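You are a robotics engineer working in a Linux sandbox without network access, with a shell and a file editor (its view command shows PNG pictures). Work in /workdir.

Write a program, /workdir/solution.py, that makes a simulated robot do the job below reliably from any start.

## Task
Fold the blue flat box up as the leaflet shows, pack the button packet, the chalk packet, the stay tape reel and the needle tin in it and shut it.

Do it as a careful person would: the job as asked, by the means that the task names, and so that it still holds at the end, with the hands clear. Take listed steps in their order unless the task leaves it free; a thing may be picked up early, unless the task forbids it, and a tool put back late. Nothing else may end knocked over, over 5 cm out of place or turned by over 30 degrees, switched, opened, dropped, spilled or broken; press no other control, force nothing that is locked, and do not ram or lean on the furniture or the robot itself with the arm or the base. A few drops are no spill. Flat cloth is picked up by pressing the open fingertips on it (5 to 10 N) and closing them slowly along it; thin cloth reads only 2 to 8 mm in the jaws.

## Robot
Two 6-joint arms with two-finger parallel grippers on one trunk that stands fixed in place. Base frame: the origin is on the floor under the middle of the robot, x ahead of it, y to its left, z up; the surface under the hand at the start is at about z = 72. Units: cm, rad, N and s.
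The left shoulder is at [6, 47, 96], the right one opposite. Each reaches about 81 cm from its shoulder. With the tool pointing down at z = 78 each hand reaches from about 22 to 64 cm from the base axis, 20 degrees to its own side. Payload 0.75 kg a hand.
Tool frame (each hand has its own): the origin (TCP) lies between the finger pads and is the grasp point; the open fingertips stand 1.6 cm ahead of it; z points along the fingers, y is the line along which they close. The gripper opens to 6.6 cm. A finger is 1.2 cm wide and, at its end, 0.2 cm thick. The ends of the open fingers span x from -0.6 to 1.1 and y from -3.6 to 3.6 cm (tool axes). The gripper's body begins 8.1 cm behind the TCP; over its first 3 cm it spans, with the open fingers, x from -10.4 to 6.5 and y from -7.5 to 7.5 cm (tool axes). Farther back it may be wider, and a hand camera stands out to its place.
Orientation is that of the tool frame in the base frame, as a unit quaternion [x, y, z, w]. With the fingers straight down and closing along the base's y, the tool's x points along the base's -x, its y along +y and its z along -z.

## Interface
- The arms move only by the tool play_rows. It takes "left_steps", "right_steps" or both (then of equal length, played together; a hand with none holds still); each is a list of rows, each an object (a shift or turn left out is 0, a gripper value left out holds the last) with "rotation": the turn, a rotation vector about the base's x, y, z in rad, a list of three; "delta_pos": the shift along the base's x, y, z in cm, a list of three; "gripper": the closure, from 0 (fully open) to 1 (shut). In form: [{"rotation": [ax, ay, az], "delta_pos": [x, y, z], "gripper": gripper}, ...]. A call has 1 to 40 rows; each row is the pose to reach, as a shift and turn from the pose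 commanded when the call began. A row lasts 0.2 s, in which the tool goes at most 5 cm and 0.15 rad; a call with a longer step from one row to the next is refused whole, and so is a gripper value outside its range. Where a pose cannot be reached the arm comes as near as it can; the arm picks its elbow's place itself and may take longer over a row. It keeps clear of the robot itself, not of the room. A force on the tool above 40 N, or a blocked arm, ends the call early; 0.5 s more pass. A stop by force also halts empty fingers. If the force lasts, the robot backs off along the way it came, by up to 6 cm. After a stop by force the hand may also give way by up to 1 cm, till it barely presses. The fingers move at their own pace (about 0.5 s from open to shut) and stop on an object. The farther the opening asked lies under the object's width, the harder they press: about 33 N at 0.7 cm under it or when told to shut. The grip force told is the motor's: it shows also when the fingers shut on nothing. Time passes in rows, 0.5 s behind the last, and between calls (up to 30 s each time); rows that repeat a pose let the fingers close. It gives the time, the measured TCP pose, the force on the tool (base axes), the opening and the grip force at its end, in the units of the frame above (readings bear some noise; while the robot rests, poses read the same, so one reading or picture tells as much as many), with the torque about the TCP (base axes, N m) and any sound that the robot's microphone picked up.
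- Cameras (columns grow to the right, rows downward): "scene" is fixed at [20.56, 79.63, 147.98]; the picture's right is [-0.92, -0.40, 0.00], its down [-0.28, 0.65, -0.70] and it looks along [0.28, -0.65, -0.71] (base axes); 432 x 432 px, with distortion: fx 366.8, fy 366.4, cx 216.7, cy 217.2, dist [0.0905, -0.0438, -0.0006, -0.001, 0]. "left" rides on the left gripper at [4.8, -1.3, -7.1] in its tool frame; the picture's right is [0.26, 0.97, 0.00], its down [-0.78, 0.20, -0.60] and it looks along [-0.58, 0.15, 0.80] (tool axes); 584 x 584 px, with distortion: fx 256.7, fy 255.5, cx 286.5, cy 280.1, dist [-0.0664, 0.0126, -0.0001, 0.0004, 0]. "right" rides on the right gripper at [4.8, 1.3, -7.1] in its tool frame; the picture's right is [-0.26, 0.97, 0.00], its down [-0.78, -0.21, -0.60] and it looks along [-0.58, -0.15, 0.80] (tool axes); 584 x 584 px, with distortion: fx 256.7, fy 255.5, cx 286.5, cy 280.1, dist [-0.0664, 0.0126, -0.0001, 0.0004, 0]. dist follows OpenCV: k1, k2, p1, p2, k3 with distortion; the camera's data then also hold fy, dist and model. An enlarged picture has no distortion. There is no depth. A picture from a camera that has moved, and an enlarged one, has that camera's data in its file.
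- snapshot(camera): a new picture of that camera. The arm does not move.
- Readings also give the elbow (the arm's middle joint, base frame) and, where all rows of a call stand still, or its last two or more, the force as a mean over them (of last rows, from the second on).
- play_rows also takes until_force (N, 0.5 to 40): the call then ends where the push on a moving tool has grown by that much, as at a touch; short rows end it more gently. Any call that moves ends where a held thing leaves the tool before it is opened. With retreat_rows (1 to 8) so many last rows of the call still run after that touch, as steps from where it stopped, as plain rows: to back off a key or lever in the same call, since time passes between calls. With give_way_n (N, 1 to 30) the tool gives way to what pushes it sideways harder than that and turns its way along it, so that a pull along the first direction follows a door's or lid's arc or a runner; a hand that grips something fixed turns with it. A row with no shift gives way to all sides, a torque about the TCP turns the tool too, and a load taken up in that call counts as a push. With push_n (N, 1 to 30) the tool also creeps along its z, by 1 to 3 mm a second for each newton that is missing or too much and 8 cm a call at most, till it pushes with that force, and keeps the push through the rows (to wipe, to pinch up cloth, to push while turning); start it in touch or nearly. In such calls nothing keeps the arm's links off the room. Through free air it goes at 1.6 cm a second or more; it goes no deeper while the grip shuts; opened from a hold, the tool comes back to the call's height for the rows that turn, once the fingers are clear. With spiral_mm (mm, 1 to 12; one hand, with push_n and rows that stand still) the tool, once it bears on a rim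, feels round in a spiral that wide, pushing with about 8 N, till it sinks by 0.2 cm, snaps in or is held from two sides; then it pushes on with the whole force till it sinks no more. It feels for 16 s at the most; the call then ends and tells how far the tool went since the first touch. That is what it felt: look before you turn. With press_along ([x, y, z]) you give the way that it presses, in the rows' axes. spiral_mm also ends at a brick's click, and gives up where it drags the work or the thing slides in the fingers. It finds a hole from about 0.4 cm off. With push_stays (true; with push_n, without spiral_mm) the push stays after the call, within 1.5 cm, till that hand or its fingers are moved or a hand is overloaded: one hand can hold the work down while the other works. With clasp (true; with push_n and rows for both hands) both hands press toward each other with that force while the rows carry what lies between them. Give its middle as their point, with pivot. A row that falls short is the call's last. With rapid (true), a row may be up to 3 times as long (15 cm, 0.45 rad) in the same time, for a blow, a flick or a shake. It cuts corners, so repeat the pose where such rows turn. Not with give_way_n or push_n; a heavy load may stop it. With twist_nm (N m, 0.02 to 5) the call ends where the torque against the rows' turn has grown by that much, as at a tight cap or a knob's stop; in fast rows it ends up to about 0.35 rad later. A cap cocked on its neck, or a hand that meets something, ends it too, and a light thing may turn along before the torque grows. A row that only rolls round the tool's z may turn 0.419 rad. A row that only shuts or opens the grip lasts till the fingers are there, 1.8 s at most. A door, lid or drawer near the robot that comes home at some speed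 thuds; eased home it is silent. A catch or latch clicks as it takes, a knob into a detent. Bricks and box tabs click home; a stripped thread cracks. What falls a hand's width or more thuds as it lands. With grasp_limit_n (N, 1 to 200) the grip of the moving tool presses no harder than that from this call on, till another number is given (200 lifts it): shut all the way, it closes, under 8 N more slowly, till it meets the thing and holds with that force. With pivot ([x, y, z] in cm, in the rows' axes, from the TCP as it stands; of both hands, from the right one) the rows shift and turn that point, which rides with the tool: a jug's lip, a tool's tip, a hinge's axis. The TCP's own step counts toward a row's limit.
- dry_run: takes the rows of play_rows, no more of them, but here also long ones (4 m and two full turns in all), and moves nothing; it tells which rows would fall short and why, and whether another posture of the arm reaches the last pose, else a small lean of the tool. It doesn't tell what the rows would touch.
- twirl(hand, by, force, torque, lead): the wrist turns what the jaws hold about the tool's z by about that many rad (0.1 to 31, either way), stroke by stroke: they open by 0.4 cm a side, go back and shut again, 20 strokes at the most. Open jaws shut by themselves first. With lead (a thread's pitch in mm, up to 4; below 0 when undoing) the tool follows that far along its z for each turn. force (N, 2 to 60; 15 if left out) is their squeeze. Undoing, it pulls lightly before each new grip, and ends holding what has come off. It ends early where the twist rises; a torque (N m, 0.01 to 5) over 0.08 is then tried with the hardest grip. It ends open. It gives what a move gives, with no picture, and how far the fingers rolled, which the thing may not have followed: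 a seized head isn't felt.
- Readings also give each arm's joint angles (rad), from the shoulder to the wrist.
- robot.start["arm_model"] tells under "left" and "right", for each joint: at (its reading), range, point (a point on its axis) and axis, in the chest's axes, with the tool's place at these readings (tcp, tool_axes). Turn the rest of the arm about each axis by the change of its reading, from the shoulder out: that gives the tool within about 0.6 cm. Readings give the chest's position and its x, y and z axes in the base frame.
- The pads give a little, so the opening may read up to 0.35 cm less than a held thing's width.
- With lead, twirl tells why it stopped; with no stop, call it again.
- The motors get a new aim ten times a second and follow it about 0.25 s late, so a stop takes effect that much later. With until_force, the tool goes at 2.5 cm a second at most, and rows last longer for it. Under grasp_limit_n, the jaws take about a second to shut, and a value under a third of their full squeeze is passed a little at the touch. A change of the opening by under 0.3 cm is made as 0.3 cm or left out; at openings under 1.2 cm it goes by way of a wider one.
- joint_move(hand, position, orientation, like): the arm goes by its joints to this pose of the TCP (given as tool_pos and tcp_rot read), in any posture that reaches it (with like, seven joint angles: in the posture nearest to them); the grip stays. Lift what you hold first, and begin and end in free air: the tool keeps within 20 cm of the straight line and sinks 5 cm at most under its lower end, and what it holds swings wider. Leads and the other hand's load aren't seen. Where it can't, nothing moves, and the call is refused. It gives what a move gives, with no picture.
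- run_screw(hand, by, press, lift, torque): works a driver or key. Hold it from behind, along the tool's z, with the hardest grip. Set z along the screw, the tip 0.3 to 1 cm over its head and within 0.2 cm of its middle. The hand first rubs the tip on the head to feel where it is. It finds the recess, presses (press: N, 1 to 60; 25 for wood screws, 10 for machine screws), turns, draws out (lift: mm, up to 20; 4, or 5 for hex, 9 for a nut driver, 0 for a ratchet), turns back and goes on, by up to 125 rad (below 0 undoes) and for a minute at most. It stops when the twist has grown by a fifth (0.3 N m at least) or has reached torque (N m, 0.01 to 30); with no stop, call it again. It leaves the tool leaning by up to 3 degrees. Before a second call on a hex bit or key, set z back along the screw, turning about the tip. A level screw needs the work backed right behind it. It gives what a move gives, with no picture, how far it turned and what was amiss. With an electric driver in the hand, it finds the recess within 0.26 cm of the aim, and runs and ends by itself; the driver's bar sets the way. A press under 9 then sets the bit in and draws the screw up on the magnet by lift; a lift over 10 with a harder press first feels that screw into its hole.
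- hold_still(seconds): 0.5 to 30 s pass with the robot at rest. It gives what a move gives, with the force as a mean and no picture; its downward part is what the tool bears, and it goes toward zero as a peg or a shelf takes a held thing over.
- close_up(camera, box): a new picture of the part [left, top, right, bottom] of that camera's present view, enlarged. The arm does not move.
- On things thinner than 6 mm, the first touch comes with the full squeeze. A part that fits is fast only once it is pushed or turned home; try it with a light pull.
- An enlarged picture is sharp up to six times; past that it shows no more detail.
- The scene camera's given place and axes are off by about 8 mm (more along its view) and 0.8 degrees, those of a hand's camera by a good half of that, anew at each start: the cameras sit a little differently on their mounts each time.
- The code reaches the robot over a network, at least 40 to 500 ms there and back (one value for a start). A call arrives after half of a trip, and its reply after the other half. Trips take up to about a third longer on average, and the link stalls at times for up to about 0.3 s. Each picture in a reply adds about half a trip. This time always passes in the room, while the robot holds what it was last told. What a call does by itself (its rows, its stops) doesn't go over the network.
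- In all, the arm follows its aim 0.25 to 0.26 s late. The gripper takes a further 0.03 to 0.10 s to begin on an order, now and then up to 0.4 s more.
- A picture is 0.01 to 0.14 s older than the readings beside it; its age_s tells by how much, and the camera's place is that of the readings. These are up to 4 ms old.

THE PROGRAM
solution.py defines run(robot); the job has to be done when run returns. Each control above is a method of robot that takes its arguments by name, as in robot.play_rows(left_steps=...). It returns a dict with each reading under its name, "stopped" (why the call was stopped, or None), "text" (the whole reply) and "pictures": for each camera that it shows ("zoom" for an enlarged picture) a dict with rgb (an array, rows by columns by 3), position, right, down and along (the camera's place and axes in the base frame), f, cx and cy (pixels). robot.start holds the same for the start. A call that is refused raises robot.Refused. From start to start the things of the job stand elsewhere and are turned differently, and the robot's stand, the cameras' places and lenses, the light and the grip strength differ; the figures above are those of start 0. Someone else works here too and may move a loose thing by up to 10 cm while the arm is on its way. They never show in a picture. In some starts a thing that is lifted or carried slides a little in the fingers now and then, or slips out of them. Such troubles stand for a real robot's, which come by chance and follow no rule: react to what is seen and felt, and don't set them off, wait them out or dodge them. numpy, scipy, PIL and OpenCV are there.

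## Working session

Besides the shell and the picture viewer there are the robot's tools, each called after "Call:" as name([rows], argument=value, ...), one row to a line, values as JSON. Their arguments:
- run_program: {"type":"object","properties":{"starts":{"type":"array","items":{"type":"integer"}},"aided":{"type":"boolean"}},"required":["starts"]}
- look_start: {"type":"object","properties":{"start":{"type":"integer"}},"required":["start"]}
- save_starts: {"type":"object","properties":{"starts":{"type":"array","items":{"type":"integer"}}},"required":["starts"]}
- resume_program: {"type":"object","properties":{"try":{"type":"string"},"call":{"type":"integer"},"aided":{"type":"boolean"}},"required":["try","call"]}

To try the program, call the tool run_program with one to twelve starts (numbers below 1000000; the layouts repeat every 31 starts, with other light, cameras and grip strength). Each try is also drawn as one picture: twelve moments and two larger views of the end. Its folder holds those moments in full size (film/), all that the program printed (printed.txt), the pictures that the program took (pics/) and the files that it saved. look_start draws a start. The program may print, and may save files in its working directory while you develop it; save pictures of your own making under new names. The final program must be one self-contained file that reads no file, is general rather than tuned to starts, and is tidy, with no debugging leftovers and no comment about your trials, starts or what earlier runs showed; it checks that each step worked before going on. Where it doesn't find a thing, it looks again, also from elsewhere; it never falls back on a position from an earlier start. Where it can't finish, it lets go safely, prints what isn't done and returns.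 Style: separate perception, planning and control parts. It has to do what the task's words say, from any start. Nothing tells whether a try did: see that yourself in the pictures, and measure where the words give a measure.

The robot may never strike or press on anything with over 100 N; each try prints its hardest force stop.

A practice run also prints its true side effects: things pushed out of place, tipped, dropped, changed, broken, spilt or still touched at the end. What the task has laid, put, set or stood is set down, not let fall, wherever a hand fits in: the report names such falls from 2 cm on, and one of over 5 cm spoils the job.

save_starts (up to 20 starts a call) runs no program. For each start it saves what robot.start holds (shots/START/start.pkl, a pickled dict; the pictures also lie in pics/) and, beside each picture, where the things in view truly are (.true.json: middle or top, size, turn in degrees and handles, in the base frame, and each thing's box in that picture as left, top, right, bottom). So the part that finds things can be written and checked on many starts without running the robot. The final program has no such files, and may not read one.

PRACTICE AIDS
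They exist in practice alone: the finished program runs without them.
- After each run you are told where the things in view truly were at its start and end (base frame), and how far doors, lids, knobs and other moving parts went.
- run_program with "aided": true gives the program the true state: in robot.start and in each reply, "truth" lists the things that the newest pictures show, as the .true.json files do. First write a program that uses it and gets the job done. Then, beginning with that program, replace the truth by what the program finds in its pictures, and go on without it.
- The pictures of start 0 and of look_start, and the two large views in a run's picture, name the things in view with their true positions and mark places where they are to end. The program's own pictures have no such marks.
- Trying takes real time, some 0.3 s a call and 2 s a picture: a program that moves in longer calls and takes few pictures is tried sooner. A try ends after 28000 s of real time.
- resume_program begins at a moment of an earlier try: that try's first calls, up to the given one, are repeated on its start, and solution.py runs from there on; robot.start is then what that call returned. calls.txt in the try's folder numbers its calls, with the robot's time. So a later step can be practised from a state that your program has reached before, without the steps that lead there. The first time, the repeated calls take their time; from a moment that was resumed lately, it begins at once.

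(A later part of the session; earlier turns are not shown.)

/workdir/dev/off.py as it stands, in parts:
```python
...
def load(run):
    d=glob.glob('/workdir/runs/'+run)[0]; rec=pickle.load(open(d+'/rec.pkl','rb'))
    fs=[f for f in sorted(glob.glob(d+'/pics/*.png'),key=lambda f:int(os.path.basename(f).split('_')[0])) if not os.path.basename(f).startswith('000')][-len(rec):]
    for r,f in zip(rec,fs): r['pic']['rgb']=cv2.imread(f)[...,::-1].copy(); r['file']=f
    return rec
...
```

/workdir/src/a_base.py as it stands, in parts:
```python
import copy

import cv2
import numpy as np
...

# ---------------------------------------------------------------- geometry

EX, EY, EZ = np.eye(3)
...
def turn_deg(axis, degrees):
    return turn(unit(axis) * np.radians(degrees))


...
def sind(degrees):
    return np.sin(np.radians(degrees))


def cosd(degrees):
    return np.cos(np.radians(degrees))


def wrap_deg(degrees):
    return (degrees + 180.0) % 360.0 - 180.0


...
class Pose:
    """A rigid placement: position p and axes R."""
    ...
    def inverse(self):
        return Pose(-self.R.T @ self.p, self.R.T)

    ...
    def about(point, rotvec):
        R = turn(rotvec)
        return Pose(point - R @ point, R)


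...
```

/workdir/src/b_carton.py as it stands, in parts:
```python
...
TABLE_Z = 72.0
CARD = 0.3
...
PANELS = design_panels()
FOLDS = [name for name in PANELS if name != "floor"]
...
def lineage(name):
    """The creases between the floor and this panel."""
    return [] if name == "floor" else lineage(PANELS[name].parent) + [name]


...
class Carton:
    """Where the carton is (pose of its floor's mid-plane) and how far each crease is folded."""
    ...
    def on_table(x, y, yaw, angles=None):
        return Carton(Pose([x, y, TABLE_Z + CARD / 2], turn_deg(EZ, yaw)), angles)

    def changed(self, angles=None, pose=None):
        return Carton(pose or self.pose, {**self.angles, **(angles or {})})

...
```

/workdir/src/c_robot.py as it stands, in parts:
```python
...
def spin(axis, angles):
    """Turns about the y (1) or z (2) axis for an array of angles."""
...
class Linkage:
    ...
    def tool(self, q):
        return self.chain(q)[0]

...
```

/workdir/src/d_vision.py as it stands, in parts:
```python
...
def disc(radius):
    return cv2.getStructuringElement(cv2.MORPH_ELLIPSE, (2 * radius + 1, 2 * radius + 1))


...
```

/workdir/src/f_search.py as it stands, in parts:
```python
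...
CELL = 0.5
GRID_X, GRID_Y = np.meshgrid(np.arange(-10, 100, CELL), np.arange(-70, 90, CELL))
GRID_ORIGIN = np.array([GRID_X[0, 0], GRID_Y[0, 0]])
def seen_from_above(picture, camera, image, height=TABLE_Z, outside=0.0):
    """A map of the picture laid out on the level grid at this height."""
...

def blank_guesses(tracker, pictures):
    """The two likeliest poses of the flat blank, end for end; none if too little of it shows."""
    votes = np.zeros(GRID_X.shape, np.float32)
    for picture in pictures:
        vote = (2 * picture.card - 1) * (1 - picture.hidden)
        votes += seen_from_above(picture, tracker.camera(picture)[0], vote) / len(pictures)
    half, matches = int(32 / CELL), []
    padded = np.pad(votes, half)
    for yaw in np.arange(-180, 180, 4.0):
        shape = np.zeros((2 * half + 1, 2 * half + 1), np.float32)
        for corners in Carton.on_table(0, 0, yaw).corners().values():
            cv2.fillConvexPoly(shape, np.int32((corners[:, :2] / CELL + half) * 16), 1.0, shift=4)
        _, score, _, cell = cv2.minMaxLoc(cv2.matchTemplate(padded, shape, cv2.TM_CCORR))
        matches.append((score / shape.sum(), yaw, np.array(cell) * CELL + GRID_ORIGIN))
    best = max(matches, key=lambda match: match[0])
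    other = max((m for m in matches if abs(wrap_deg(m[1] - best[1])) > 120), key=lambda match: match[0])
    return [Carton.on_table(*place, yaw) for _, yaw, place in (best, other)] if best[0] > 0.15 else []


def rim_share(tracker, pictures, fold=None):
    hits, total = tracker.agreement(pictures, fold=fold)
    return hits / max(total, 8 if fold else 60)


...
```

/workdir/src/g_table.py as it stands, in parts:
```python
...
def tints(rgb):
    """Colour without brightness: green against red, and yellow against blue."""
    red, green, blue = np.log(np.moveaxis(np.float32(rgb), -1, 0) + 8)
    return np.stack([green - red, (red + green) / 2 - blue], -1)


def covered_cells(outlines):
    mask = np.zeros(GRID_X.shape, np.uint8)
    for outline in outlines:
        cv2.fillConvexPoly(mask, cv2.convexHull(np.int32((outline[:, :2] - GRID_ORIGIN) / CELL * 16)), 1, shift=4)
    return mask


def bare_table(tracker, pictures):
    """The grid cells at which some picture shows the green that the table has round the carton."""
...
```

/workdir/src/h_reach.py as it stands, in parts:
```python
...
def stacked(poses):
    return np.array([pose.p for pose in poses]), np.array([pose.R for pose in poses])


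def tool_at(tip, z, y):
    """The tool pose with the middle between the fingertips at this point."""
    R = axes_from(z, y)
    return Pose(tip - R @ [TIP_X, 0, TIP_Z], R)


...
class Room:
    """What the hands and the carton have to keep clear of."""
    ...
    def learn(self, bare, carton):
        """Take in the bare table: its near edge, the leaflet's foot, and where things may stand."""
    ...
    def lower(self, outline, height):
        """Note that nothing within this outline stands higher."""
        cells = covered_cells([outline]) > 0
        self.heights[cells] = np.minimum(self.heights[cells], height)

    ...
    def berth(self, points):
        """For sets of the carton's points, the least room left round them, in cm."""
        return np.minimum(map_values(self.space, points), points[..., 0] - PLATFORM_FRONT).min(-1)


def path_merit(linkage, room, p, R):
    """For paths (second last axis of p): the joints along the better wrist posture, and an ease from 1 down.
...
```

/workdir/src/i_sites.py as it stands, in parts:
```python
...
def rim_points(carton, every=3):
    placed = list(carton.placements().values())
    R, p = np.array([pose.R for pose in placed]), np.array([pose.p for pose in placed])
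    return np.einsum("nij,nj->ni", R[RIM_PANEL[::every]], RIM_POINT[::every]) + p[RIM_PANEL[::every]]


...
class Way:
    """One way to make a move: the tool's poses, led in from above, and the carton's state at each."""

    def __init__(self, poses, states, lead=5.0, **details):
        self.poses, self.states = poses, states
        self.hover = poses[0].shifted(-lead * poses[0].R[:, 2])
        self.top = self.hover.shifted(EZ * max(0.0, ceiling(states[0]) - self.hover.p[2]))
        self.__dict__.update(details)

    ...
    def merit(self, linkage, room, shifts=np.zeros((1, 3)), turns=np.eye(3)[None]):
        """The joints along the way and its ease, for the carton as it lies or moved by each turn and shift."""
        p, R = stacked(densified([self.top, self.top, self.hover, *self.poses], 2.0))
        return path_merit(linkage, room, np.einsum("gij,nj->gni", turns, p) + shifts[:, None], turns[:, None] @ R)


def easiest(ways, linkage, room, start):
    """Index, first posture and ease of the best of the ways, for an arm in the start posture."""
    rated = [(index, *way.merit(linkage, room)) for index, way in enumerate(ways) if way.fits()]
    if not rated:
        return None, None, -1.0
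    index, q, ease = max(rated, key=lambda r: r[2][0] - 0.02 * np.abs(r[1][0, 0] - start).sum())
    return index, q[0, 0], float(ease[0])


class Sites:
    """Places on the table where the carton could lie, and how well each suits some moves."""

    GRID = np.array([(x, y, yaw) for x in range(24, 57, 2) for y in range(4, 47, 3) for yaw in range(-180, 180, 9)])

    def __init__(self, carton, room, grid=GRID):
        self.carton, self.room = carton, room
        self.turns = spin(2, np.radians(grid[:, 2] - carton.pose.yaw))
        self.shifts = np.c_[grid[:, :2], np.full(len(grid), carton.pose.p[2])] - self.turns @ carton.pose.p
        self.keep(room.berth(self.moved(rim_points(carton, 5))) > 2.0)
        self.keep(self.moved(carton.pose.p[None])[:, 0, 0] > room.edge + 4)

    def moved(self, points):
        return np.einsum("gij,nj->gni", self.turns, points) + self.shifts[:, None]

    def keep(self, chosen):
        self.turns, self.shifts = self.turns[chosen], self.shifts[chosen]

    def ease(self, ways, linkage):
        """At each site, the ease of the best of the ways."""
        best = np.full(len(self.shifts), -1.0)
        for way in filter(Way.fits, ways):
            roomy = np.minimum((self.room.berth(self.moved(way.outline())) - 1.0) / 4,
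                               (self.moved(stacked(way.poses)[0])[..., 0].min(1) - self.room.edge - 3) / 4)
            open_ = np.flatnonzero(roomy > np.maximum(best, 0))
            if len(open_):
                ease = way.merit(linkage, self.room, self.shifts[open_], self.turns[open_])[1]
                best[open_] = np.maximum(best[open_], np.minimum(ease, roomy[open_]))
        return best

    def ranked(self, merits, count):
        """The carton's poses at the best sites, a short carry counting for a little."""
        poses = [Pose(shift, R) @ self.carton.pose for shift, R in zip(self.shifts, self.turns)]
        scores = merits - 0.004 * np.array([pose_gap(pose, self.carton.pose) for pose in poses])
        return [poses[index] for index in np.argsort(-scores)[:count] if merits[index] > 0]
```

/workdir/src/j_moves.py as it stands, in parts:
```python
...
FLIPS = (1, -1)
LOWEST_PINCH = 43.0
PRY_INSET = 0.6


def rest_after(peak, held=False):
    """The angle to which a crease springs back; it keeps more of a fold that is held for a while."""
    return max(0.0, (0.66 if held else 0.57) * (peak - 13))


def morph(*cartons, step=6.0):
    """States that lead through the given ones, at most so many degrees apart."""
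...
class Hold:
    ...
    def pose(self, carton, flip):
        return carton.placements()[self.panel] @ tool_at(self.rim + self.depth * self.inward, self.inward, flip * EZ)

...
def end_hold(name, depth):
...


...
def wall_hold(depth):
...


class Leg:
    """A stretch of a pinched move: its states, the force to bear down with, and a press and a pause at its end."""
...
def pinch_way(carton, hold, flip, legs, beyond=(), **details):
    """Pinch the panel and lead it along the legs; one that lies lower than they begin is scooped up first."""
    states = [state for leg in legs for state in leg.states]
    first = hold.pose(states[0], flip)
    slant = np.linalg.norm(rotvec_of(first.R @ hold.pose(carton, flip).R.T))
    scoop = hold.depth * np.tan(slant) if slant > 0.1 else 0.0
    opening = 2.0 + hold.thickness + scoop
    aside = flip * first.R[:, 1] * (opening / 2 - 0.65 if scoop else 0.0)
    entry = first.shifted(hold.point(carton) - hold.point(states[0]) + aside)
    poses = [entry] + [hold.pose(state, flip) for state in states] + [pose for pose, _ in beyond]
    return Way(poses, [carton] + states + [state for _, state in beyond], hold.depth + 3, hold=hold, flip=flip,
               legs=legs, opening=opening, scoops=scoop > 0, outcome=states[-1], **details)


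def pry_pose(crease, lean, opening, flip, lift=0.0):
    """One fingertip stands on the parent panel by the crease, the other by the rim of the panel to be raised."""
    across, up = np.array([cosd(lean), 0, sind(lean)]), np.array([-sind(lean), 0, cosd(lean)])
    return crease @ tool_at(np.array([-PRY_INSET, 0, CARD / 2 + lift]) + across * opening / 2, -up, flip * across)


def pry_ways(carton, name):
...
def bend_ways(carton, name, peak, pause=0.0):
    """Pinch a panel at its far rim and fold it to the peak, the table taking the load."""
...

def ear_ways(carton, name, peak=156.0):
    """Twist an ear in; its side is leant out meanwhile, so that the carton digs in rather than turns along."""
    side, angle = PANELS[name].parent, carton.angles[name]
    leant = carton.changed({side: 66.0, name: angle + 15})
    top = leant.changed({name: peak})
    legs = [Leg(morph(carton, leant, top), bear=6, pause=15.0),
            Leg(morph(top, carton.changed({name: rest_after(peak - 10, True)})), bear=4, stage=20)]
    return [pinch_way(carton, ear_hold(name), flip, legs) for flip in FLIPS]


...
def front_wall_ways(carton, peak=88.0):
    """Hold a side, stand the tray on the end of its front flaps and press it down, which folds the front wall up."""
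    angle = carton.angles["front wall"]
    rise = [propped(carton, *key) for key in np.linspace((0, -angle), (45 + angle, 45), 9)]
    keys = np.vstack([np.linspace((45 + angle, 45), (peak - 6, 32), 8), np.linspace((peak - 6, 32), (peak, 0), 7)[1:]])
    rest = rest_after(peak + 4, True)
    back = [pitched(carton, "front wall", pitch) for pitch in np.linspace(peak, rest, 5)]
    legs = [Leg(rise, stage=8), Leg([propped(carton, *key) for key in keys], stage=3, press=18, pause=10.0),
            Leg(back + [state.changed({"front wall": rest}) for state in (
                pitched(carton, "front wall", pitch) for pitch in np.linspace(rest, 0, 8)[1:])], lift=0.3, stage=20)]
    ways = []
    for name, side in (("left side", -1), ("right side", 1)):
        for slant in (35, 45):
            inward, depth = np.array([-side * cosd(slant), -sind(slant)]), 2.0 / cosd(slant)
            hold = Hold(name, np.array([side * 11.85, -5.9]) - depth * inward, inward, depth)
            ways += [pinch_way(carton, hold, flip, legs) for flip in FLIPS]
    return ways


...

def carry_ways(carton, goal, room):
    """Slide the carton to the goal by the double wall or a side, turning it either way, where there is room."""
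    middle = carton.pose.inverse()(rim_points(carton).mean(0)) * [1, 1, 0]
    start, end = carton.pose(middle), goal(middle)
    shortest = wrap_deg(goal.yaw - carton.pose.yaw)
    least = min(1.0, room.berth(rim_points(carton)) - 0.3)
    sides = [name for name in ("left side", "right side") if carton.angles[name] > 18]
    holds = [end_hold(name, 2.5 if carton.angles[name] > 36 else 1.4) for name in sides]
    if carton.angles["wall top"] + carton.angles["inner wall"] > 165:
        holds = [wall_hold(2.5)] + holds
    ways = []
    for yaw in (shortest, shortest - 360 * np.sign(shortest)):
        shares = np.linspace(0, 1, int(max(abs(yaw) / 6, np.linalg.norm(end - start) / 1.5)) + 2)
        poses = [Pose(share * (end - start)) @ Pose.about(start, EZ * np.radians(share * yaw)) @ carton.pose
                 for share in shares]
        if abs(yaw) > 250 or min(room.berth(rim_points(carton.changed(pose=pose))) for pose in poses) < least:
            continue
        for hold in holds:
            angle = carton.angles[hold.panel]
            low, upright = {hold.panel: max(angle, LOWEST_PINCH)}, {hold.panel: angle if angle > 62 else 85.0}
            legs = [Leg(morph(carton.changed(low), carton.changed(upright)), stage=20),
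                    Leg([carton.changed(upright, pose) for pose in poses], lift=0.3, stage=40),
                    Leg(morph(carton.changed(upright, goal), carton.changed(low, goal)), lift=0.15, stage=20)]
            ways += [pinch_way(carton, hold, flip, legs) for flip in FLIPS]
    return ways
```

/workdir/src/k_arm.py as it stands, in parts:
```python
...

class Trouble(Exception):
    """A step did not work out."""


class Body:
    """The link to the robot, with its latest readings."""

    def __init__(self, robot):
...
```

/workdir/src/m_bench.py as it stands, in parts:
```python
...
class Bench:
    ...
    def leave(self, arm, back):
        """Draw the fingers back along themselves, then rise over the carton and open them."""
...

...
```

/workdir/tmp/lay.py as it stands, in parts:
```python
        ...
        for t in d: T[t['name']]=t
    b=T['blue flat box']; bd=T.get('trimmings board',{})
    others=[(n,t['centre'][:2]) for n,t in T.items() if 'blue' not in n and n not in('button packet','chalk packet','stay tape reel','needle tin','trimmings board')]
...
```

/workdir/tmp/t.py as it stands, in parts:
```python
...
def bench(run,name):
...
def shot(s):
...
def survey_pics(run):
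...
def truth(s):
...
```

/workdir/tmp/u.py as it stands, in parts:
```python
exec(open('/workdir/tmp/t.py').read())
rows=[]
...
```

View /workdir/tmp/s.png

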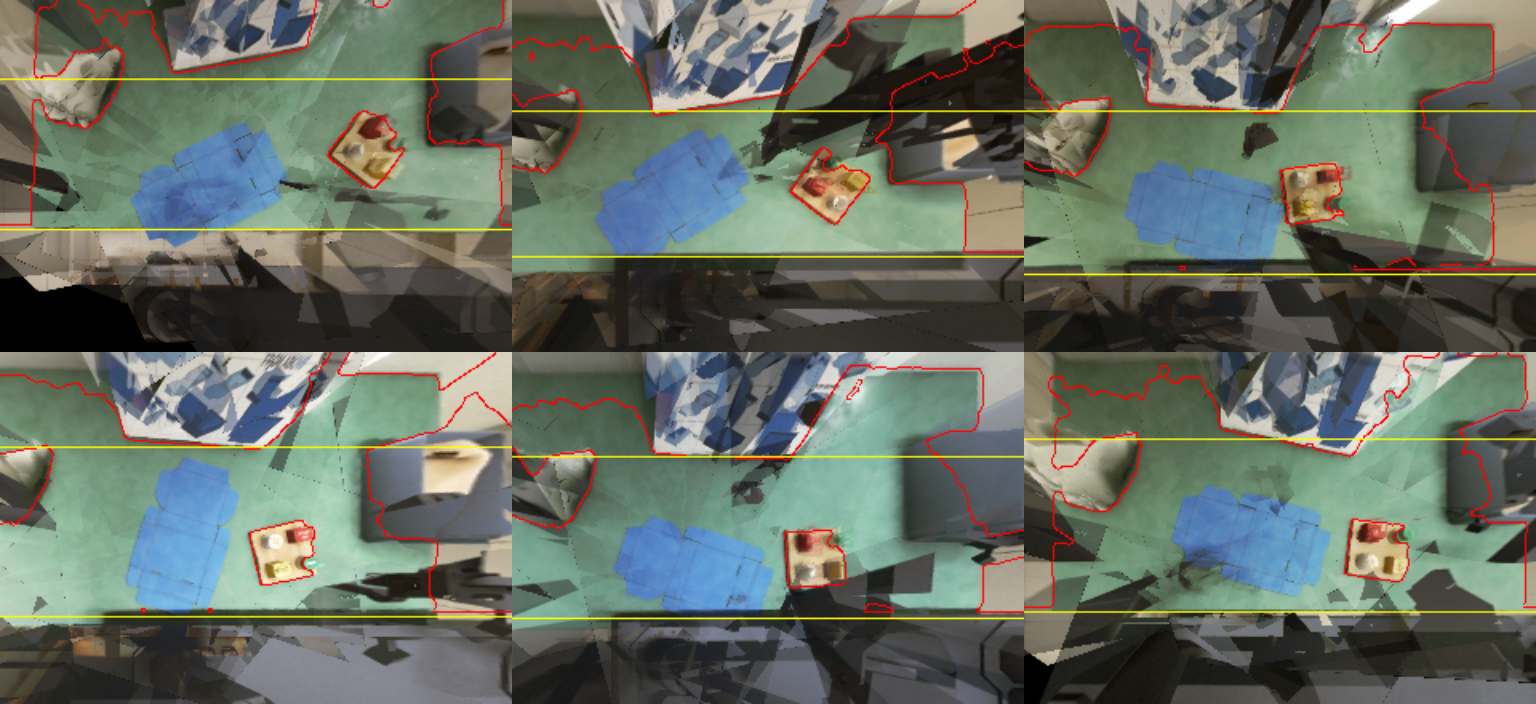

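```bash
cd /workdir; python3 - <<'E'
s=open('/workdir/src/f_search.py').read()
a=s.index('def blank_guesses'); b=s.index('def rim_share')
s=s[:a]+'''def shape_matches(votes, outlines, yaws):
    """For each yaw: the best mean vote that the outlines cover, the yaw, and where they then lie."""
    half, matches = int(np.linalg.norm(np.vstack(outlines)[:, :2], axis=1).max() / CELL) + 2, []
    padded = np.pad(np.float32(votes), half)
    for yaw in yaws:
        shape = np.zeros((2 * half + 1, 2 * half + 1), np.float32)
        for outline in outlines:
            corners = outline[:, :2] @ turn_deg(EZ, yaw)[:2, :2].T
            cv2.fillConvexPoly(shape, np.int32((corners / CELL + half) * 16), 1.0, shift=4)
        _, score, _, cell = cv2.minMaxLoc(cv2.matchTemplate(padded, shape, cv2.TM_CCORR))
        matches.append((score / shape.sum(), yaw, np.array(cell) * CELL + GRID_ORIGIN))
    return sorted(matches, key=lambda match: -match[0])


def blank_guesses(tracker, pictures):
    """The two likeliest poses of the flat blank, end for end; none if too little of it shows."""
    votes = np.mean([seen_from_above(picture, tracker.camera(picture)[0], (2 * picture.card - 1) * (1 - picture.hidden))
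                     for picture in pictures], 0)
    matches = shape_matches(votes, [panel.outline for panel in PANELS.values()], np.arange(-180, 180, 4.0))
    other = next(match for match in matches if abs(wrap_deg(match[1] - matches[0][1])) > 120)
    return [Carton.on_table(*place, yaw) for score, yaw, place in (matches[0], other) if score > 0.15]


'''+s[b:]
open('/workdir/src/f_search.py','w').write(s)
s=open('/workdir/src/g_table.py').read()
s+='''

BOARD_SIDE, BOARD_Z = 17.0, TABLE_Z + 0.8


def rectangle(length, width):
    return np.array([(1, -1, 0), (1, 1, 0), (-1, 1, 0), (-1, -1, 0)]) * [length / 2, width / 2, 0]


def find_board(tracker, pictures, bare):
    """The pose of the wooden board, a square of warm colour with bare table round it; None if there is none."""
    warm = seen = 0.0
    for picture in pictures:
        camera, tint = tracker.camera(picture)[0], tints(picture.smooth)
        wood = (tint[..., 0] < 0.0) & (tint[..., 1] > 0.2)
        warm += seen_from_above(picture, camera, np.float32(wood * (1 - picture.hidden)), BOARD_Z)
        seen += seen_from_above(picture, camera, np.float32(1 - picture.hidden), BOARD_Z)
    enclosed = cv2.morphologyEx(bare, cv2.MORPH_CLOSE, disc(28))
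    votes = warm / (seen + 0.5) * enclosed - 0.5 * bare
    score, yaw, place = shape_matches(votes, [rectangle(BOARD_SIDE, BOARD_SIDE)], np.arange(0, 90, 4.0))[0]
    return Pose([*place, BOARD_Z], turn_deg(EZ, yaw)) if score > 0.2 else None
'''
open('/workdir/src/g_table.py','w').write(s)
s=open('/workdir/src/i_sites.py').read()
s=s.replace("self.keep(room.berth(self.moved(rim_points(carton, 5))) > 2.0)","self.keep(room.berth(self.moved(rim_points(carton, 5))) > 1.0)")
s=s.replace("(self.room.berth(self.moved(way.outline())) - 1.0) / 4","self.room.berth(self.moved(way.outline())) / 4")
open('/workdir/src/i_sites.py','w').write(s)
E
cat > tmp/v.py <<'E'
exec(open('/workdir/tmp/t.py').read())
for s in (0,3,8,10,14,15):
    B=bench(f'50s{s}','found'); P=survey_pics(f'50s{s}'); c=B.carton; o=[]; t0=time.time()
    bare=bare_table(B.tracker,P); bd=find_board(B.tracker,P,bare); T=truth(s)['trimmings board']; print(bd.p,bd.yaw,T['centre'],T['yaw']%90,[ (g.pose.p,g.pose.yaw) for g in blank_guesses(B.tracker,P[4:])])
    B.room.lower(bd(rectangle(24,24)),3)
    g=np.array([(c.pose.p[0]+x,c.pose.p[1]+y,c.pose.yaw) for x in range(-20,21,2) for y in range(-20,31,2)])
    S=Sites(c,B.room,g)
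    for n in('left side','right side'):
      for a in (22,):
        c2=c.changed({n:a})
        e1=S.ease(pry_ways(c,n),B.left.linkage); e=np.minimum(e1,S.ease(bend_ways(c2,n,95),B.left.linkage))
        r=S.ranked(np.minimum(e,.5),1)
        o.append(f"pry {e1.max(initial=-1):5.2f} {e.max(initial=-1):5.2f} {r[0].p[:2]-c.pose.p[:2] if r else None}")
    print(s,c.pose.p[:2],round(c.pose.yaw),'edge',B.room.edge,'far',B.room.far,len(S.shifts),o,round(time.time()-t0,1))
E
python3 tmp/v.py
```

```text
[ 52.5 -24.   72.8] 52.0 [53.9, -23.6, 72.4] 54.0 [(array([44.  , 19.  , 72.15]), np.float64(24.000000000000004)), (array([39.  , 30.  , 72.15]), np.float64(-156.0))]
0 [43.94 19.07] 26 edge 28.0 far 75.0 240 ['pry  1.00  0.73 [6. 6.]', 'pry  0.78 -0.83 None'] 0.7
[41.5 -8.5 72.8] 52.0 [40.0, -8.7, 72.4] 53.0 [(array([41.5 , 34.5 , 72.15]), np.float64(32.0)), (array([35.  , 45.  , 72.15]), np.float64(-148.0))]
3 [41.27 34.71] 32 edge 19.5 far 65.0 46 ['pry  0.96  0.58 [ 6. -4.]', 'pry  0.75 -1.00 None'] 0.6
[39.   0.5 72.8] 4.0 [39.8, 0.6, 72.4] 8.0 [(array([31.  , 28.  , 72.15]), np.float64(-16.0)), (array([34.  , 39.5 , 72.15]), np.float64(168.0))]
8 [31.28 27.68] -14 edge 14.0 far 65.0 36 ['pry  1.00 -0.47 None', 'pry  0.52 -0.78 None'] 0.6
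[37.   2.  72.8] 12.0 [36.9, 2.3, 72.4] 14.0 [(array([36.  , 34.  , 72.15]), np.float64(-108.0)), (array([47.5 , 30.5 , 72.15]), np.float64(72.0))]
10 [35.9  34.11] -107 edge 17.0 far 70.0 37 ['pry  0.90  0.45 [ 4. 12.]', 'pry  0.90  0.90 [ 4. 14.]'] 0.6
[35.5 -4.  72.8] 4.0 [35.2, -4.3, 72.4] 3.0 [(array([29.  , 27.  , 72.15]), np.float64(-16.0)), (array([32.5 , 38.5 , 72.15]), np.float64(164.0))]
14 [28.86 27.29] -18 edge 16.8 far 67.0 49 ['pry  1.00  0.39 [20.  6.]', 'pry  0.96 -0.86 None'] 0.6
[ 38.  -19.5  72.8] 84.0 [37.4, -20.1, 72.4] 82.0 [(array([39.5 , 13.  , 72.15]), np.float64(-16.0)), (array([42.5 , 25.  , 72.15]), np.float64(168.0))]
15 [39.57 12.93] -15 edge 18.5 far 72.5 126 ['pry  0.96  0.20 [10.  4.]', 'pry  0.49 -0.90 None'] 0.6
```

```bash
cd /workdir; python3 - <<'E'
s=open('/workdir/src/j_moves.py').read()
a=s.index('def pry_pose'); b=s.index('def ear_ways')
s=s[:a]+'''def pry_pose(crease, inset, lean, opening, flip, lift=0.0):
    """One fingertip stands on the parent panel by the crease, the other by the rim of the panel to be raised."""
    across, up = np.array([cosd(lean), 0, sind(lean)]), np.array([-sind(lean), 0, cosd(lean)])
    return crease @ tool_at(np.array([-inset, 0, CARD / 2 + lift]) + across * opening / 2, -up, flip * across)


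def pry_course(length, inset, angle, leans):
    """The panel's angle and the fingers' opening at each lean, if its rim does not slip on the finger."""
    angles = np.arange(angle, 140.0, 0.5)
    span = np.array([inset + length * cosd(angles), length * sind(angles) - CARD / 2])
    seat = span[:, 0] @ [-sind(leans[0]), cosd(leans[0])]
    openings = np.sqrt(np.maximum((span ** 2).sum(0) - seat ** 2, 0.01))
    needed = np.maximum.accumulate(np.degrees(np.arctan2(span[1], span[0]) - np.arctan2(seat, openings)))
    return np.interp(leans, needed, angles), np.interp(leans, needed, openings)


def pry_ways(carton, name):
    """Clamp the panel's rim against a finger that holds its parent down, and lean the hand over that finger."""
    crease, angle, length = carton.crease(name), carton.angles[name], PANELS[name].length
    inset = 0.8 if angle < 8 else min(2.0, 5.9 - length * cosd(angle))
    ways = []
    for last, cost in ((45, 0.0), (34, 0.3)):
        leans = np.linspace(-np.degrees(CARD / (inset + length * cosd(angle))), last, 7)
        angles, openings = pry_course(length, inset, angle, leans)
        ways += [Way([pry_pose(crease, inset, *key, flip) for key in zip(leans, openings)],
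                     [carton.changed({name: reached}) for reached in angles], cost=cost, name=name, crease=crease,
                     inset=inset, flip=flip, leans=leans, openings=openings) for flip in FLIPS]
    return ways


def entries(name, angle):
    """Angles at which a pinch may take a panel that lies at this one, each with its deepest hold and its cost."""
    length = PANELS[name].length
    options = [(max(angle, LOWEST_PINCH), 0.0)] + [(angle + 22, 0.15)] * bool(angle < 62)
    return [(end_hold(name, min(length - 1.4, (length * sind(angle) - 0.75) / sind(entry))), entry, cost)
            for entry, cost in options]


def bend_ways(carton, name, peak, pause=0.0):
    """Pinch a panel at its far rim and fold it to the peak, the table taking the load."""
    top = carton.changed({name: peak})
    rest = carton.changed({name: max(carton.angles[name], rest_after(peak, pause > 0), LOWEST_PINCH)})
    return [pinch_way(carton, hold, flip, [Leg(morph(carton.changed({name: entry}), top), bear=6, pause=pause),
                                           Leg(morph(top, rest), bear=5, stage=20)], cost=cost)
            for hold, entry, cost in entries(name, carton.angles[name]) for flip in FLIPS]


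'''+s[b:]
s=s.replace('PRY_INSET = 0.6\n','')
a=s.index('def carry_ways')
s=s[:a]+'''def slide_poses(carton, goal, room):
    """The carton's poses on the way to the goal, turning either way round, where there is room for that."""
    middle = carton.pose.inverse()(rim_points(carton).mean(0)) * [1, 1, 0]
    start, end = carton.pose(middle), goal(middle)
    shortest = wrap_deg(goal.yaw - carton.pose.yaw)
    points = carton.pose.inverse()(rim_points(carton))
    least = min(0.5, room.berth(carton.pose(points)) - 0.3)
    for yaw in [shortest] + [shortest - 360 * np.sign(shortest)] * bool(abs(shortest) > 110):
        shares = np.linspace(0, 1, int(max(abs(yaw) / 6, np.linalg.norm(end - start) / 1.5)) + 2)
        poses = [Pose(share * (end - start)) @ Pose.about(start, EZ * np.radians(share * yaw)) @ carton.pose
                 for share in shares]
        if min(room.berth(pose(points)) for pose in poses) >= least:
            yield poses


def carry_ways(carton, goal, room):
    """Slide the carton to the goal, holding it by the double wall or a raised side."""
    grips = [entry for name in SIDES if carton.angles[name] > RAISED for entry in entries(name, carton.angles[name])]
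    if is_rolled(carton):
        grips = [(wall_hold(2.5), carton.angles["front wall"], -0.2)] + grips
    ways = []
    for poses in slide_poses(carton, goal, room):
        for hold, entry, cost in grips:
            low, upright = {hold.panel: entry}, {hold.panel: entry if entry > 72 else 85.0}
            legs = [Leg(morph(carton.changed(low), carton.changed(upright)), stage=20),
                    Leg([carton.changed(upright, pose) for pose in poses], lift=0.3, stage=40),
                    Leg(morph(carton.changed(upright, goal), carton.changed(low, goal)), lift=0.15, stage=20)]
            ways += [pinch_way(carton, hold, flip, legs, cost=cost) for flip in FLIPS]
    return ways


def drag_ways(carton, goal, room):
    """Slide the flat blank to the goal, without turning it, by pressing on its floor."""
    return [Way([pose @ tool_at(EZ * CARD / 2, -EZ, across) for pose in poses],
                [carton.changed(pose=pose) for pose in poses])
            for poses in slide_poses(carton, goal, room) for across in (EX, -EX, EY, -EY)]


# ---------------------------------------------------------------- planning: the leaflet's steps

class Move:
    """One handling of the carton: the skill that does it, how to plan it, and the folds that it should leave."""

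    def __init__(self, skill, name, plan, outcome):
        self.skill, self.name, self.plan, self.outcome = skill, name, plan, outcome
        self.key = (skill, name)


def flap_moves(carton, tries, name, wanted, peak):
    """What a flap needs next; each try that falls short makes a little less do."""
    angle = carton.angles[name]
    if angle < RAISED:
        return [Move("pry", name, lambda c: pry_ways(c, name), {name: 20 if angle < 8 else 42})]
    if angle < wanted - 3 * tries["pinch", name]:
        return [Move("pinch", name, lambda c: bend_ways(c, name, peak, 30.0), {name: rest_after(peak, True)})]
    return []


def due_moves(carton, tries, locked):
    """The moves, in any order, that the first unfinished step of the folding calls for."""
    angles = carton.angles
    if not is_rolled(carton):
        sides = [move for name in SIDES for move in flap_moves(carton, tries, name, 82, 141)]
        ears = [Move("pinch", name, lambda c, name=name: ear_ways(c, name), {name: 88}) for name in EARS
                if angles[name] < (86 if "back" in name else 78) - 3 * tries["pinch", name]]
        if angles["front wall"] < 30 and sides + ears:
            return sides or ears
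        if angles["front wall"] < 36:
            return [Move("pinch", "front wall", front_wall_ways, {"front wall": 46})]
        return [Move("roll", "inner wall", roll_ways, LOCKED)]
    if not locked:
        return [Move("lock", "inner wall", wall_top_ways, LOCKED)]
    flaps = [move for name in WINGS for move in flap_moves(carton, tries, name, 84, 141)]
    flaps += flap_moves(carton, tries, "lid flap", 55, 110)
    if flaps and angles["back wall"] < 20:
        return flaps
    if angles["back wall"] < 45 - 5 * tries["pinch", "back wall"]:
        return [Move("pinch", "back wall", back_wall_ways, {"back wall": 52})]
    return []


def foreseen(carton, tries, locked, first, count):
    """The first move and those likely to follow it, each with the carton as it will find it."""
    sequence, tries, move = [], tries.copy(), first
    while move and len(sequence) < count:
        sequence.append((move, carton))
        carton, locked = carton.changed(move.outcome), locked or move.skill == "lock"
        tries[move.key] += 1
        due = due_moves(carton, tries, locked)
        move = min(due, key=lambda other: other.name != move.name, default=None)
    return sequence


def site_scores(sites, linkage, sequences):
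    """Thins the sites out to those that suit a first move, and scores each by how many more moves it suits."""
    known, scores = {}, np.zeros(len(sites.shifts))
    for sequence in sequences:
        ease, score = np.ones(len(scores)), np.zeros(len(scores))
        for index, (move, carton) in enumerate(sequence):
            key = (move.key, round(carton.angles[move.name]))
            if key not in known:
                known[key] = sites.ease(move.plan(carton), linkage)
            ease = np.minimum(ease, known[key])
            score += np.clip(ease / 0.5, 0, 1) * (1.0 if index else 2.0)
        scores = np.maximum(scores, score)
    return scores
'''
s=s.replace('''LOWEST_PINCH = 43.0
''','''LOWEST_PINCH, RAISED = 43.0, 33.0
SIDES, EARS, WINGS = ([name for name in FOLDS if name.endswith(kind)] for kind in ("side", "ear", "wing"))
LOCKED = {name: 90.0 for name in lineage("inner wall") + SIDES + [ear for ear in EARS if "front" in ear]}


def is_rolled(carton):
    return sum(carton.angles[name] for name in lineage("inner wall")) > 235
''')
s=s.replace('"""Thins the sites out to those that suit a first move, and scores each by how many more moves it suits."""','"""Scores each site by how many moves of some sequence, from the first on, it suits."""')
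open('/workdir/src/j_moves.py','w').write(s)
s=open('/workdir/src/i_sites.py').read()
s=s.replace('''    def __init__(self, poses, states, lead=5.0, **details):
        self.poses, self.states = poses, states''','''    def __init__(self, poses, states, lead=5.0, cost=0.0, **details):
        self.poses, self.states, self.cost = poses, states, cost''')
s=s.replace('''key=lambda r: r[2][0] - 0.02 * np.abs(r[1][0, 0] - start).sum())''','''key=lambda r: (
        min(r[2][0], 0.6) - ways[r[0]].cost * (r[2][0] > 0.1) - 0.02 * np.abs(r[1][0, 0] - start).sum()))''')
open('/workdir/src/i_sites.py','w').write(s)
s=open('/workdir/src/a_base.py').read()
s=s.replace('import copy\n','import copy\nfrom collections import Counter\n')
open('/workdir/src/a_base.py','w').write(s)
E
cat > tmp/v.py <<'E'
exec(open('/workdir/tmp/t.py').read())
for s in range(20):
    B=shot(s); c=B.carton; B.room.heights[:]=np.minimum(B.room.heights,3); B.room.far=max(B.room.far,65); o=[]
    for n in SIDES:
        E=lambda ws:easiest(ws,B.left.linkage,B.room,B.left.joints)[::2]
        o.append(f"pry {E(pry_ways(c,n))} {E(pry_ways(c.changed({n:20}),n))} bend {E(bend_ways(c.changed({n:42}),n,88))}")
    import re
    print(s,c.pose.p[:2],round(c.pose.yaw),re.sub(r'(\.\d\d)\d+',r'\1',str(o)))
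for n,a in(('left side',0),('left side',7),('left side',20),('left side',30),('left lid wing',0),('left lid wing',20)):
    w=pry_ways(c.changed({n:a}),n)[0]; print(n,a,w.inset,[round(s.angles[n]) for s in w.states],w.openings)
E
python3 tmp/v.py
```

```text
0 [44.5 19.8] 26 ['pry (1, 0.52) (1, 0.48) bend (2, 0.43)', 'pry (0, 0.42) (0, 0.46) bend (2, -1.34)']
1 [29.  11.5] -90 ['pry (0, 0.72) (0, 0.67) bend (3, 0.36)', 'pry (1, 0.52) (1, 0.57) bend (2, -1.00)']
2 [41.7 26.8] -20 ['pry (0, 0.77) (0, 0.71) bend (2, -1.17)', 'pry (0, -0.54) (0, -0.35) bend (2, -1.15)']
3 [40.1 34.4] 31 ['pry (1, 0.99) (1, 0.99) bend (2, -0.08)', 'pry (0, 0.98) (0, 0.98) bend (2, -0.08)']
4 [34.9 21. ] 29 ['pry (3, -0.24) (3, -0.07) bend (2, -1.93)', 'pry (0, 0.98) (0, 0.98) bend (0, 0.12)']
5 [42.1 18.7] -25 ['pry (0, 0.48) (0, 0.41) bend (2, -0.59)', 'pry (3, 0.05) (0, 0.10) bend (2, -1.80)']
6 [49.8 35.4] 25 ['pry (0, 0.58) (0, 0.53) bend (0, 0.83)', 'pry (0, 0.32) (0, 0.37) bend (2, -1.21)']
7 [35.7 26.9] -66 ['pry (0, 0.99) (0, 0.99) bend (1, 0.35)', 'pry (1, 0.70) (1, 0.68) bend (3, -0.69)']
8 [31.6 27.9] -14 ['pry (3, -0.86) (3, -0.85) bend (2, -2.99)', 'pry (0, 0.22) (0, 0.25) bend (2, -0.15)']
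9 [50.  28.4] 4 ['pry (0, 0.37) (0, 0.30) bend (0, 0.50)', 'pry (3, -0.63) (3, -0.44) bend (2, -3.67)']
10 [35.7 34.3] -107 ['pry (0, 0.98) (0, 0.98) bend (1, 0.96)', 'pry (1, 0.98) (1, 0.98) bend (0, 0.77)']
11 [39.1 25.9] 14 ['pry (1, 0.71) (1, 0.87) bend (2, -1.11)', 'pry (0, 0.85) (0, 0.88) bend (3, -0.90)']
12 [27.1 32.9] -71 ['pry (2, -0.02) (2, 0.02) bend (3, -0.62)', 'pry (1, 0.47) (1, 0.45) bend (2, 0.38)']
13 [32.7 22.6] -115 ['pry (0, 0.98) (0, 0.98) bend (1, 0.98)', 'pry (1, 0.98) (1, 0.98) bend (2, 0.39)']
14 [28.9 27. ] -19 ['pry (3, -0.86) (3, -0.85) bend (2, -3.15)', 'pry (0, 0.22) (0, 0.15) bend (2, 0.00)']
15 [39.3 12.4] -16 ['pry (0, 0.36) (2, 0.67) bend (2, -1.06)', 'pry (3, -0.09) (3, -0.00) bend (2, -1.83)']
16 [37.5 11.4] -20 ['pry (0, 0.31) (0, 0.33) bend (2, -1.55)', 'pry (3, -0.04) (3, 0.03) bend (2, -1.80)']
17 [41.4 20.6] -23 ['pry (0, 0.59) (0, 0.53) bend (2, -0.62)', 'pry (0, 0.11) (0, 0.03) bend (2, -1.55)']
18 [51.3 21.5] 12 ['pry (2, 0.44) (2, 0.39) bend (0, 0.95)', 'pry (2, -0.68) (2, -0.68) bend (2, -3.25)']
19 [36.4 19.9] -59 ['pry (0, 0.79) (0, 0.73) bend (3, -0.14)', 'pry (1, 0.26) (1, 0.27) bend (2, -1.05)']
left side 0 0.8 [0, 9, 19, 28, 37, 46, 55] [5.5  5.47 5.42 5.36 5.28 5.19 5.09]
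left side 7 0.8 [7, 16, 26, 35, 44, 53, 62] [5.43 5.39 5.33 5.25 5.16 5.06 4.95]
left side 20 1.4834446823062315 [20, 31, 41, 52, 63, 73, 83] [5.82 5.7  5.54 5.35 5.14 4.89 4.63]
left side 30 1.8296806022131387 [30, 42, 54, 66, 77, 89, 101] [5.78 5.58 5.32 5.01 4.65 4.25 3.82]
left lid wing 0 0.8 [0, 10, 19, 29, 39, 48, 57] [4.7  4.67 4.62 4.55 4.47 4.38 4.27]
left lid wing 20 2.0 [20, 33, 45, 58, 70, 83, 95] [5.59 5.44 5.22 4.93 4.6  4.22 3.8 ]
```

```bash
cd /workdir; python3 - <<'E'
s=open('/workdir/src/i_sites.py').read()
a=s.index('class Sites:')
s=s[:a]+'''def slide(carton, shift, yaw, shares):
    """Turns and shifts (shares along the last axis) that slide the carton by so much, spinning about its middle."""
    middle = rim_points(carton).mean(0)
    turns = spin(2, np.radians(np.multiply.outer(yaw, shares)))
    return turns, middle + np.asarray(shift)[..., None, :] * shares[:, None] - turns @ middle


class Sites:
    """Places on the table that the carton could be slid to, and how well each suits some moves."""

    def __init__(self, carton, room, yaws=np.arange(-240, 241, 8)):
        self.carton, self.room = carton, room
        grid = np.array([(x, y, 0, yaw) for x in range(26, 57, 2) for y in range(0, 52, 2) for yaw in yaws], float)
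        self.travels, self.yaws = (grid[:, :3] - rim_points(carton).mean(0)) * [1, 1, 0], grid[:, 3]
        self.turns, self.shifts = (a[:, 0] for a in slide(carton, self.travels, self.yaws, np.ones(1)))
        self.keep(self.moved(carton.pose.p[None])[:, 0, 0] > room.edge + 4)
        self.keep(room.berth(self.moved(rim_points(carton, 5))) > 1.0)

    def moved(self, points):
        return np.einsum("gij,nj->gni", self.turns, points) + self.shifts[:, None]

    def keep(self, chosen):
        self.travels, self.yaws, self.turns, self.shifts = (
            a[chosen] for a in (self.travels, self.yaws, self.turns, self.shifts))

    def ease(self, ways, linkage, wanted):
        """At each of the wanted sites, the ease of the best of the ways."""
        best = np.where(wanted, 0.0, 1.0)
        for way in filter(Way.fits, ways):
            roomy = np.minimum(self.room.berth(self.moved(way.outline())) / 4,
                               (self.moved(stacked(way.poses)[0])[..., 0].min(1) - self.room.edge - 3) / 4)
            open_ = np.flatnonzero((roomy > best) & (best < 0.6))
            if len(open_):
                ease = way.merit(linkage, self.room, self.shifts[open_], self.turns[open_])[1] - way.cost
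                best[open_] = np.maximum(best[open_], np.minimum(ease, roomy[open_]))
        return best * wanted

    def access(self, tools, linkage):
        """For each site, the ease of sliding the carton there with the hand in the best of these poses."""
        turns, shifts = slide(self.carton, self.travels, self.yaws, np.linspace(0, 1, 16))
        points = rim_points(self.carton, 7)
        berths = self.room.berth(np.einsum("gsij,nj->gsni", turns, points) + shifts[:, :, None])
        eases = [path_merit(linkage, self.room, turns @ tool.p + shifts, turns @ tool.R)[1] for tool in tools]
        return np.where(berths.min(1) >= np.minimum(0.5, berths[:, 0] - 0.3), np.max(eases, 0), -1.0)

    def distances(self, travel=(0, 0, 0), yaw=0.0):
        return np.linalg.norm(self.travels - travel, axis=1) + 0.25 * np.abs(self.yaws - yaw)

    def pose(self, index):
        return Pose(self.shifts[index], self.turns[index]) @ self.carton.pose
'''
open('/workdir/src/i_sites.py','w').write(s)
s=open('/workdir/src/j_moves.py').read()
a=s.index('def slide_poses'); b=s.index('# ---------------------------------------------------------------- planning: the leaflet')
s=s[:a]+'''def slid(carton, goal, about_yaw):
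    """The carton's poses on the way to the goal, turning by about so much."""
    middle = rim_points(carton).mean(0)
    travel = (goal @ carton.pose.inverse())(middle) - middle
    yaw = about_yaw + wrap_deg(goal.yaw - carton.pose.yaw - about_yaw)
    shares = np.linspace(0, 1, int(max(abs(yaw) / 6, np.linalg.norm(travel) / 1.5)) + 2)
    return [Pose(shift, R) @ carton.pose for R, shift in zip(*slide(carton, travel, yaw, shares))]


def carry_ways(carton, goal, yaw):
    """Slide the carton to the goal, holding it by the double wall or a raised side."""
    grips = [entry for name in SIDES if carton.angles[name] > RAISED for entry in entries(name, carton.angles[name])]
    if is_rolled(carton):
        grips = [(wall_hold(2.5), carton.angles["front wall"], -0.2)] + grips
    poses, ways = slid(carton, goal, yaw), []
    for hold, entry, cost in grips:
        low, upright = {hold.panel: entry}, {hold.panel: entry if entry > 72 else 85.0}
        legs = [Leg(morph(carton.changed(low), carton.changed(upright)), stage=20),
                Leg([carton.changed(upright, pose) for pose in poses], lift=0.3, stage=40),
                Leg(morph(carton.changed(upright, goal), carton.changed(low, goal)), lift=0.15, stage=20)]
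        ways += [pinch_way(carton, hold, flip, legs, cost=cost, carrying=hold.pose(legs[1].states[0], flip))
                 for flip in FLIPS]
    return ways


def drag_ways(carton, goal, yaw):
    """Slide the blank to the goal, without turning it, by pressing on its floor."""
    poses = slid(carton, goal, yaw)
    tools = [tool_at(EZ * CARD / 2, -EZ, across) for across in (EX, -EX, EY, -EY)]
    return [Way([pose @ tool for pose in poses], [carton.changed(pose=pose) for pose in poses],
                carrying=carton.pose @ tool) for tool in tools]


'''+s[b:]
a=s.index('def site_scores')
s=s[:a]+'''def site_scores(sites, linkage, sequences):
    """Scores each site by how many moves of some sequence, from the first on, it suits."""
    scores = np.zeros(len(sites.yaws))
    for sequence in sequences:
        ease, score = np.ones(len(scores)), np.zeros(len(scores))
        for index, (move, carton) in enumerate(sequence):
            ease = np.minimum(ease, sites.ease(move.plan(carton), linkage, ease > 0.1))
            score += np.clip(ease / 0.5, 0, 1) * (1.0 if index else 3.0)
        scores = np.maximum(scores, score)
    return scores


def relocation(carton, room, linkage, start, rate):
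    """The move that takes the carton to the site that is rated best, or on the way there; None if there is none."""
    for skill, plan, sites in (("pinch", carry_ways, Sites(carton, room)), ("drag", drag_ways, Sites(carton, room, [0]))):
        tools = [way.carrying for way in plan(carton, carton.pose, 0) if easiest([way], linkage, room, start)[2] > 0]
        scores = rate(sites) if tools and len(sites.yaws) else np.zeros(1)
        if scores.max() < 0.5:
            continue
        best = np.argmax(scores - 0.005 * sites.distances())
        nearness = -0.01 * sites.distances(sites.travels[best], sites.yaws[best])
        merits = np.where(scores > 0.5, scores - 0.005 * sites.distances(), nearness)
        access = sites.access(tools, linkage)
        merits = np.where(access > 0.1, merits + np.minimum(access, 0.4), -np.inf)
        for index in np.argsort(-merits)[:8]:
            goal, yaw = sites.pose(index), sites.yaws[index]
            if access[index] > 0.1 and easiest(plan(carton, goal, yaw), linkage, room, start)[2] > 0.05:
                return Move(skill, "floor", lambda c: plan(c, goal, yaw), {}, goal)
    return None


def next_move(carton, tries, locked, room, linkage, start):
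    """The due move that is easiest where the carton lies, else a relocation; None when all folding is done."""
    due = due_moves(carton, tries, locked)
    if not due:
        return None
    eases = [easiest(move.plan(carton), linkage, room, start)[2] for move in due]
    move = next((move for move, ease in zip(due, eases) if ease > 0.15), None)
    if move is None:
        sequences = [foreseen(carton, tries, locked, first, 7) for first in due[:2]]
        move = relocation(carton, room, linkage, start, lambda sites: site_scores(sites, linkage, sequences))
    if move is None and max(eases) < 0:
        raise Trouble(f"there is no room to work on the {due[0].name}")
    return move or due[np.argmax(eases)]
'''
s=s.replace('''    def __init__(self, skill, name, plan, outcome):
        self.skill, self.name, self.plan, self.outcome = skill, name, plan, outcome''','''    def __init__(self, skill, name, plan, outcome, goal=None):
        self.skill, self.name, self.plan, self.outcome, self.goal = skill, name, plan, outcome, goal''')
s=s.replace(''', scoops=scoop > 0, outcome=states[-1], **details)''',''', scoops=scoop > 0, **details)''')
open('/workdir/src/j_moves.py','w').write(s)
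s=open('/workdir/src/k_arm.py').read()
s=s.replace('''class Trouble(Exception):
    """A step did not work out."""


''','')
open('/workdir/src/k_arm.py','w').write(s)
s=open('/workdir/src/a_base.py').read()
s=s.replace('''
# ---------------------------------------------------------------- geometry''','''

class Trouble(Exception):
    """A step did not work out."""


# ---------------------------------------------------------------- geometry''')
open('/workdir/src/a_base.py','w').write(s)
E
cat >> tmp/t.py <<'E'
def layout(s):
    B=shot(s); T=B.T; bd=T['trimmings board']; P=Pose(bd['centre'],turn_deg(EZ,bd['yaw'])); e=B.room.edge
    bare=bare_table(B.tracker,[B.first['scene']])|np.uint8((GRID_X>e)&(GRID_X<max(64,e+43))&(GRID_Y<50)&(GRID_Y>bd['centre'][1]-14))
    bare[covered_cells([P(rectangle(17,17))])>0]=0; B.room=Room(); B.room.learn(bare,B.carton); B.room.lower(P(rectangle(24,24)),3); return B
E
cat > tmp/v.py <<'E'
exec(open('/workdir/tmp/t.py').read())
AB={n:''.join(w[0] for w in n.split()).upper() for n in PANELS}
for s in map(int,sys.argv[1:]):
    B=layout(s); c=B.carton; tries=Counter(); locked=False; o=[f"{s} {c.pose.p[:2]} {c.pose.yaw:.0f} e{B.room.edge:.0f} f{B.room.far:.0f}:"]; t0=time.time()
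    try:
      for k in range(45):
        m=next_move(c,tries,locked,B.room,B.left.linkage,B.left.joints)
        if m is None: break
        e=easiest(m.plan(c),B.left.linkage,B.room,B.left.joints)[2]
        o.append(f"\n   {m.skill.upper()}({m.goal.p[0]:.0f},{m.goal.p[1]:.0f},{m.goal.yaw:.0f}){e:.1f}" if m.goal else f"{m.skill[:2]}{AB[m.name]}{e:.1f}"); c=c.changed(m.outcome,m.goal); tries[m.key]+=1; locked|=m.skill=='lock'
    except Trouble as t: o.append(str(t))
    print(' '.join(o),f'[{time.time()-t0:.0f}s]',flush=True)
E
(python3 tmp/v.py 0 2 8 > tmp/o1.txt &  python3 tmp/v.py 14 15 19 > tmp/o2.txt; wait); cat tmp/o1.txt tmp/o2.txt
```

```text
0 [44.5 19.8] 26 e29 f75: prLS0.5 prLS0.5 piLS0.2 prRS0.4 prRS0.5 
   PINCH(50,41,82)1.0 piRS0.6 piLFE0.2 piLBE1.0 piRBE1.0 
   PINCH(42,35,-38)0.4 piRFE0.5 piFW0.5 roIW0.4 loIW1.0 prLLW0.3 prLLW0.6 prLF0.3 prLF0.3 
   PINCH(55,24,42)0.7 piLLW0.8 prRLW1.0 prRLW1.0 piRLW0.7 piLF0.5 
   PINCH(49,28,42)0.7 piBW0.5 [57s]
2 [41.7 26.8] -20 e20 f68: prLS0.8 prLS0.7 
   DRAG(37,36,-20)1.0 prRS0.8 prRS0.8 piRS0.5 
   PINCH(41,26,-124)1.0 piLS0.5 piLFE1.0 piLBE0.3 piRBE0.2 
   PINCH(36,37,-28)1.0 piRFE0.8 piFW0.5 roIW0.6 loIW1.0 prLLW0.8 prLLW0.7 piLLW0.5 prRLW0.8 prRLW0.8 prLF1.0 prLF1.0 
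   PINCH(41,33,12)1.0 piRLW0.7 piLF1.0 piBW1.0 [31s]
8 [31.6 27.9] -14 e18 f64: prRS0.2 prRS0.3 
   PINCH(45,33,42)0.5 prLS0.9 prLS0.8 piLS0.6 piRS0.4 piLBE0.7 piRBE0.9 
   PINCH(37,34,10)1.0 piRFE0.5 
   PINCH(50,32,-6)0.4 piLFE0.7 piFW0.4 
   PINCH(36,38,-22)0.5 roIW0.8 loIW1.0 prLLW0.8 prLLW0.8 piLLW0.5 prRLW0.8 prRLW0.8 prLF0.3 prLF0.3 
   PINCH(39,33,10)1.0 piRLW0.7 piLF1.0 piBW1.0 [23s]
14 [28.9 27. ] -19 e17 f64: prRS0.2 prRS0.2 
   PINCH(42,35,29)0.5 prLS1.0 prLS0.9 piLS0.5 piRS0.4 
   PINCH(47,22,21)1.0 piLFE0.2 piLBE1.0 
   PINCH(38,34,-3)0.7 piRFE0.4 piRBE0.8 piFW0.3 roIW0.6 loIW1.0 prLLW0.8 prLLW1.0 prLF0.3 prLF0.3 
   PINCH(52,38,61)0.8 piLLW0.8 prRLW0.9 prRLW0.9 piRLW0.7 
   PINCH(51,32,37)1.0 piLF0.8 piBW0.5 [23s]
15 [39.3 12.4] -16 e18 f72: prLS0.4 prLS0.7 
   DRAG(35,16,-16)0.9 prRS0.5 prRS0.6 there is no room to work on the left side [3s]Traceback (most recent call last):
  File "/workdir/tmp/v.py", line 4, in <module>
    B=layout(s); c=B.carton; tries=Counter(); locked=False; o=[f"{s} {c.pose.p[:2]} {c.pose.yaw:.0f} e{B.room.edge:.0f} f{B.room.far:.0f}:"]; t0=time.time()
  File "<string>", line 26, in layout
KeyError: 'trimmings board'
```

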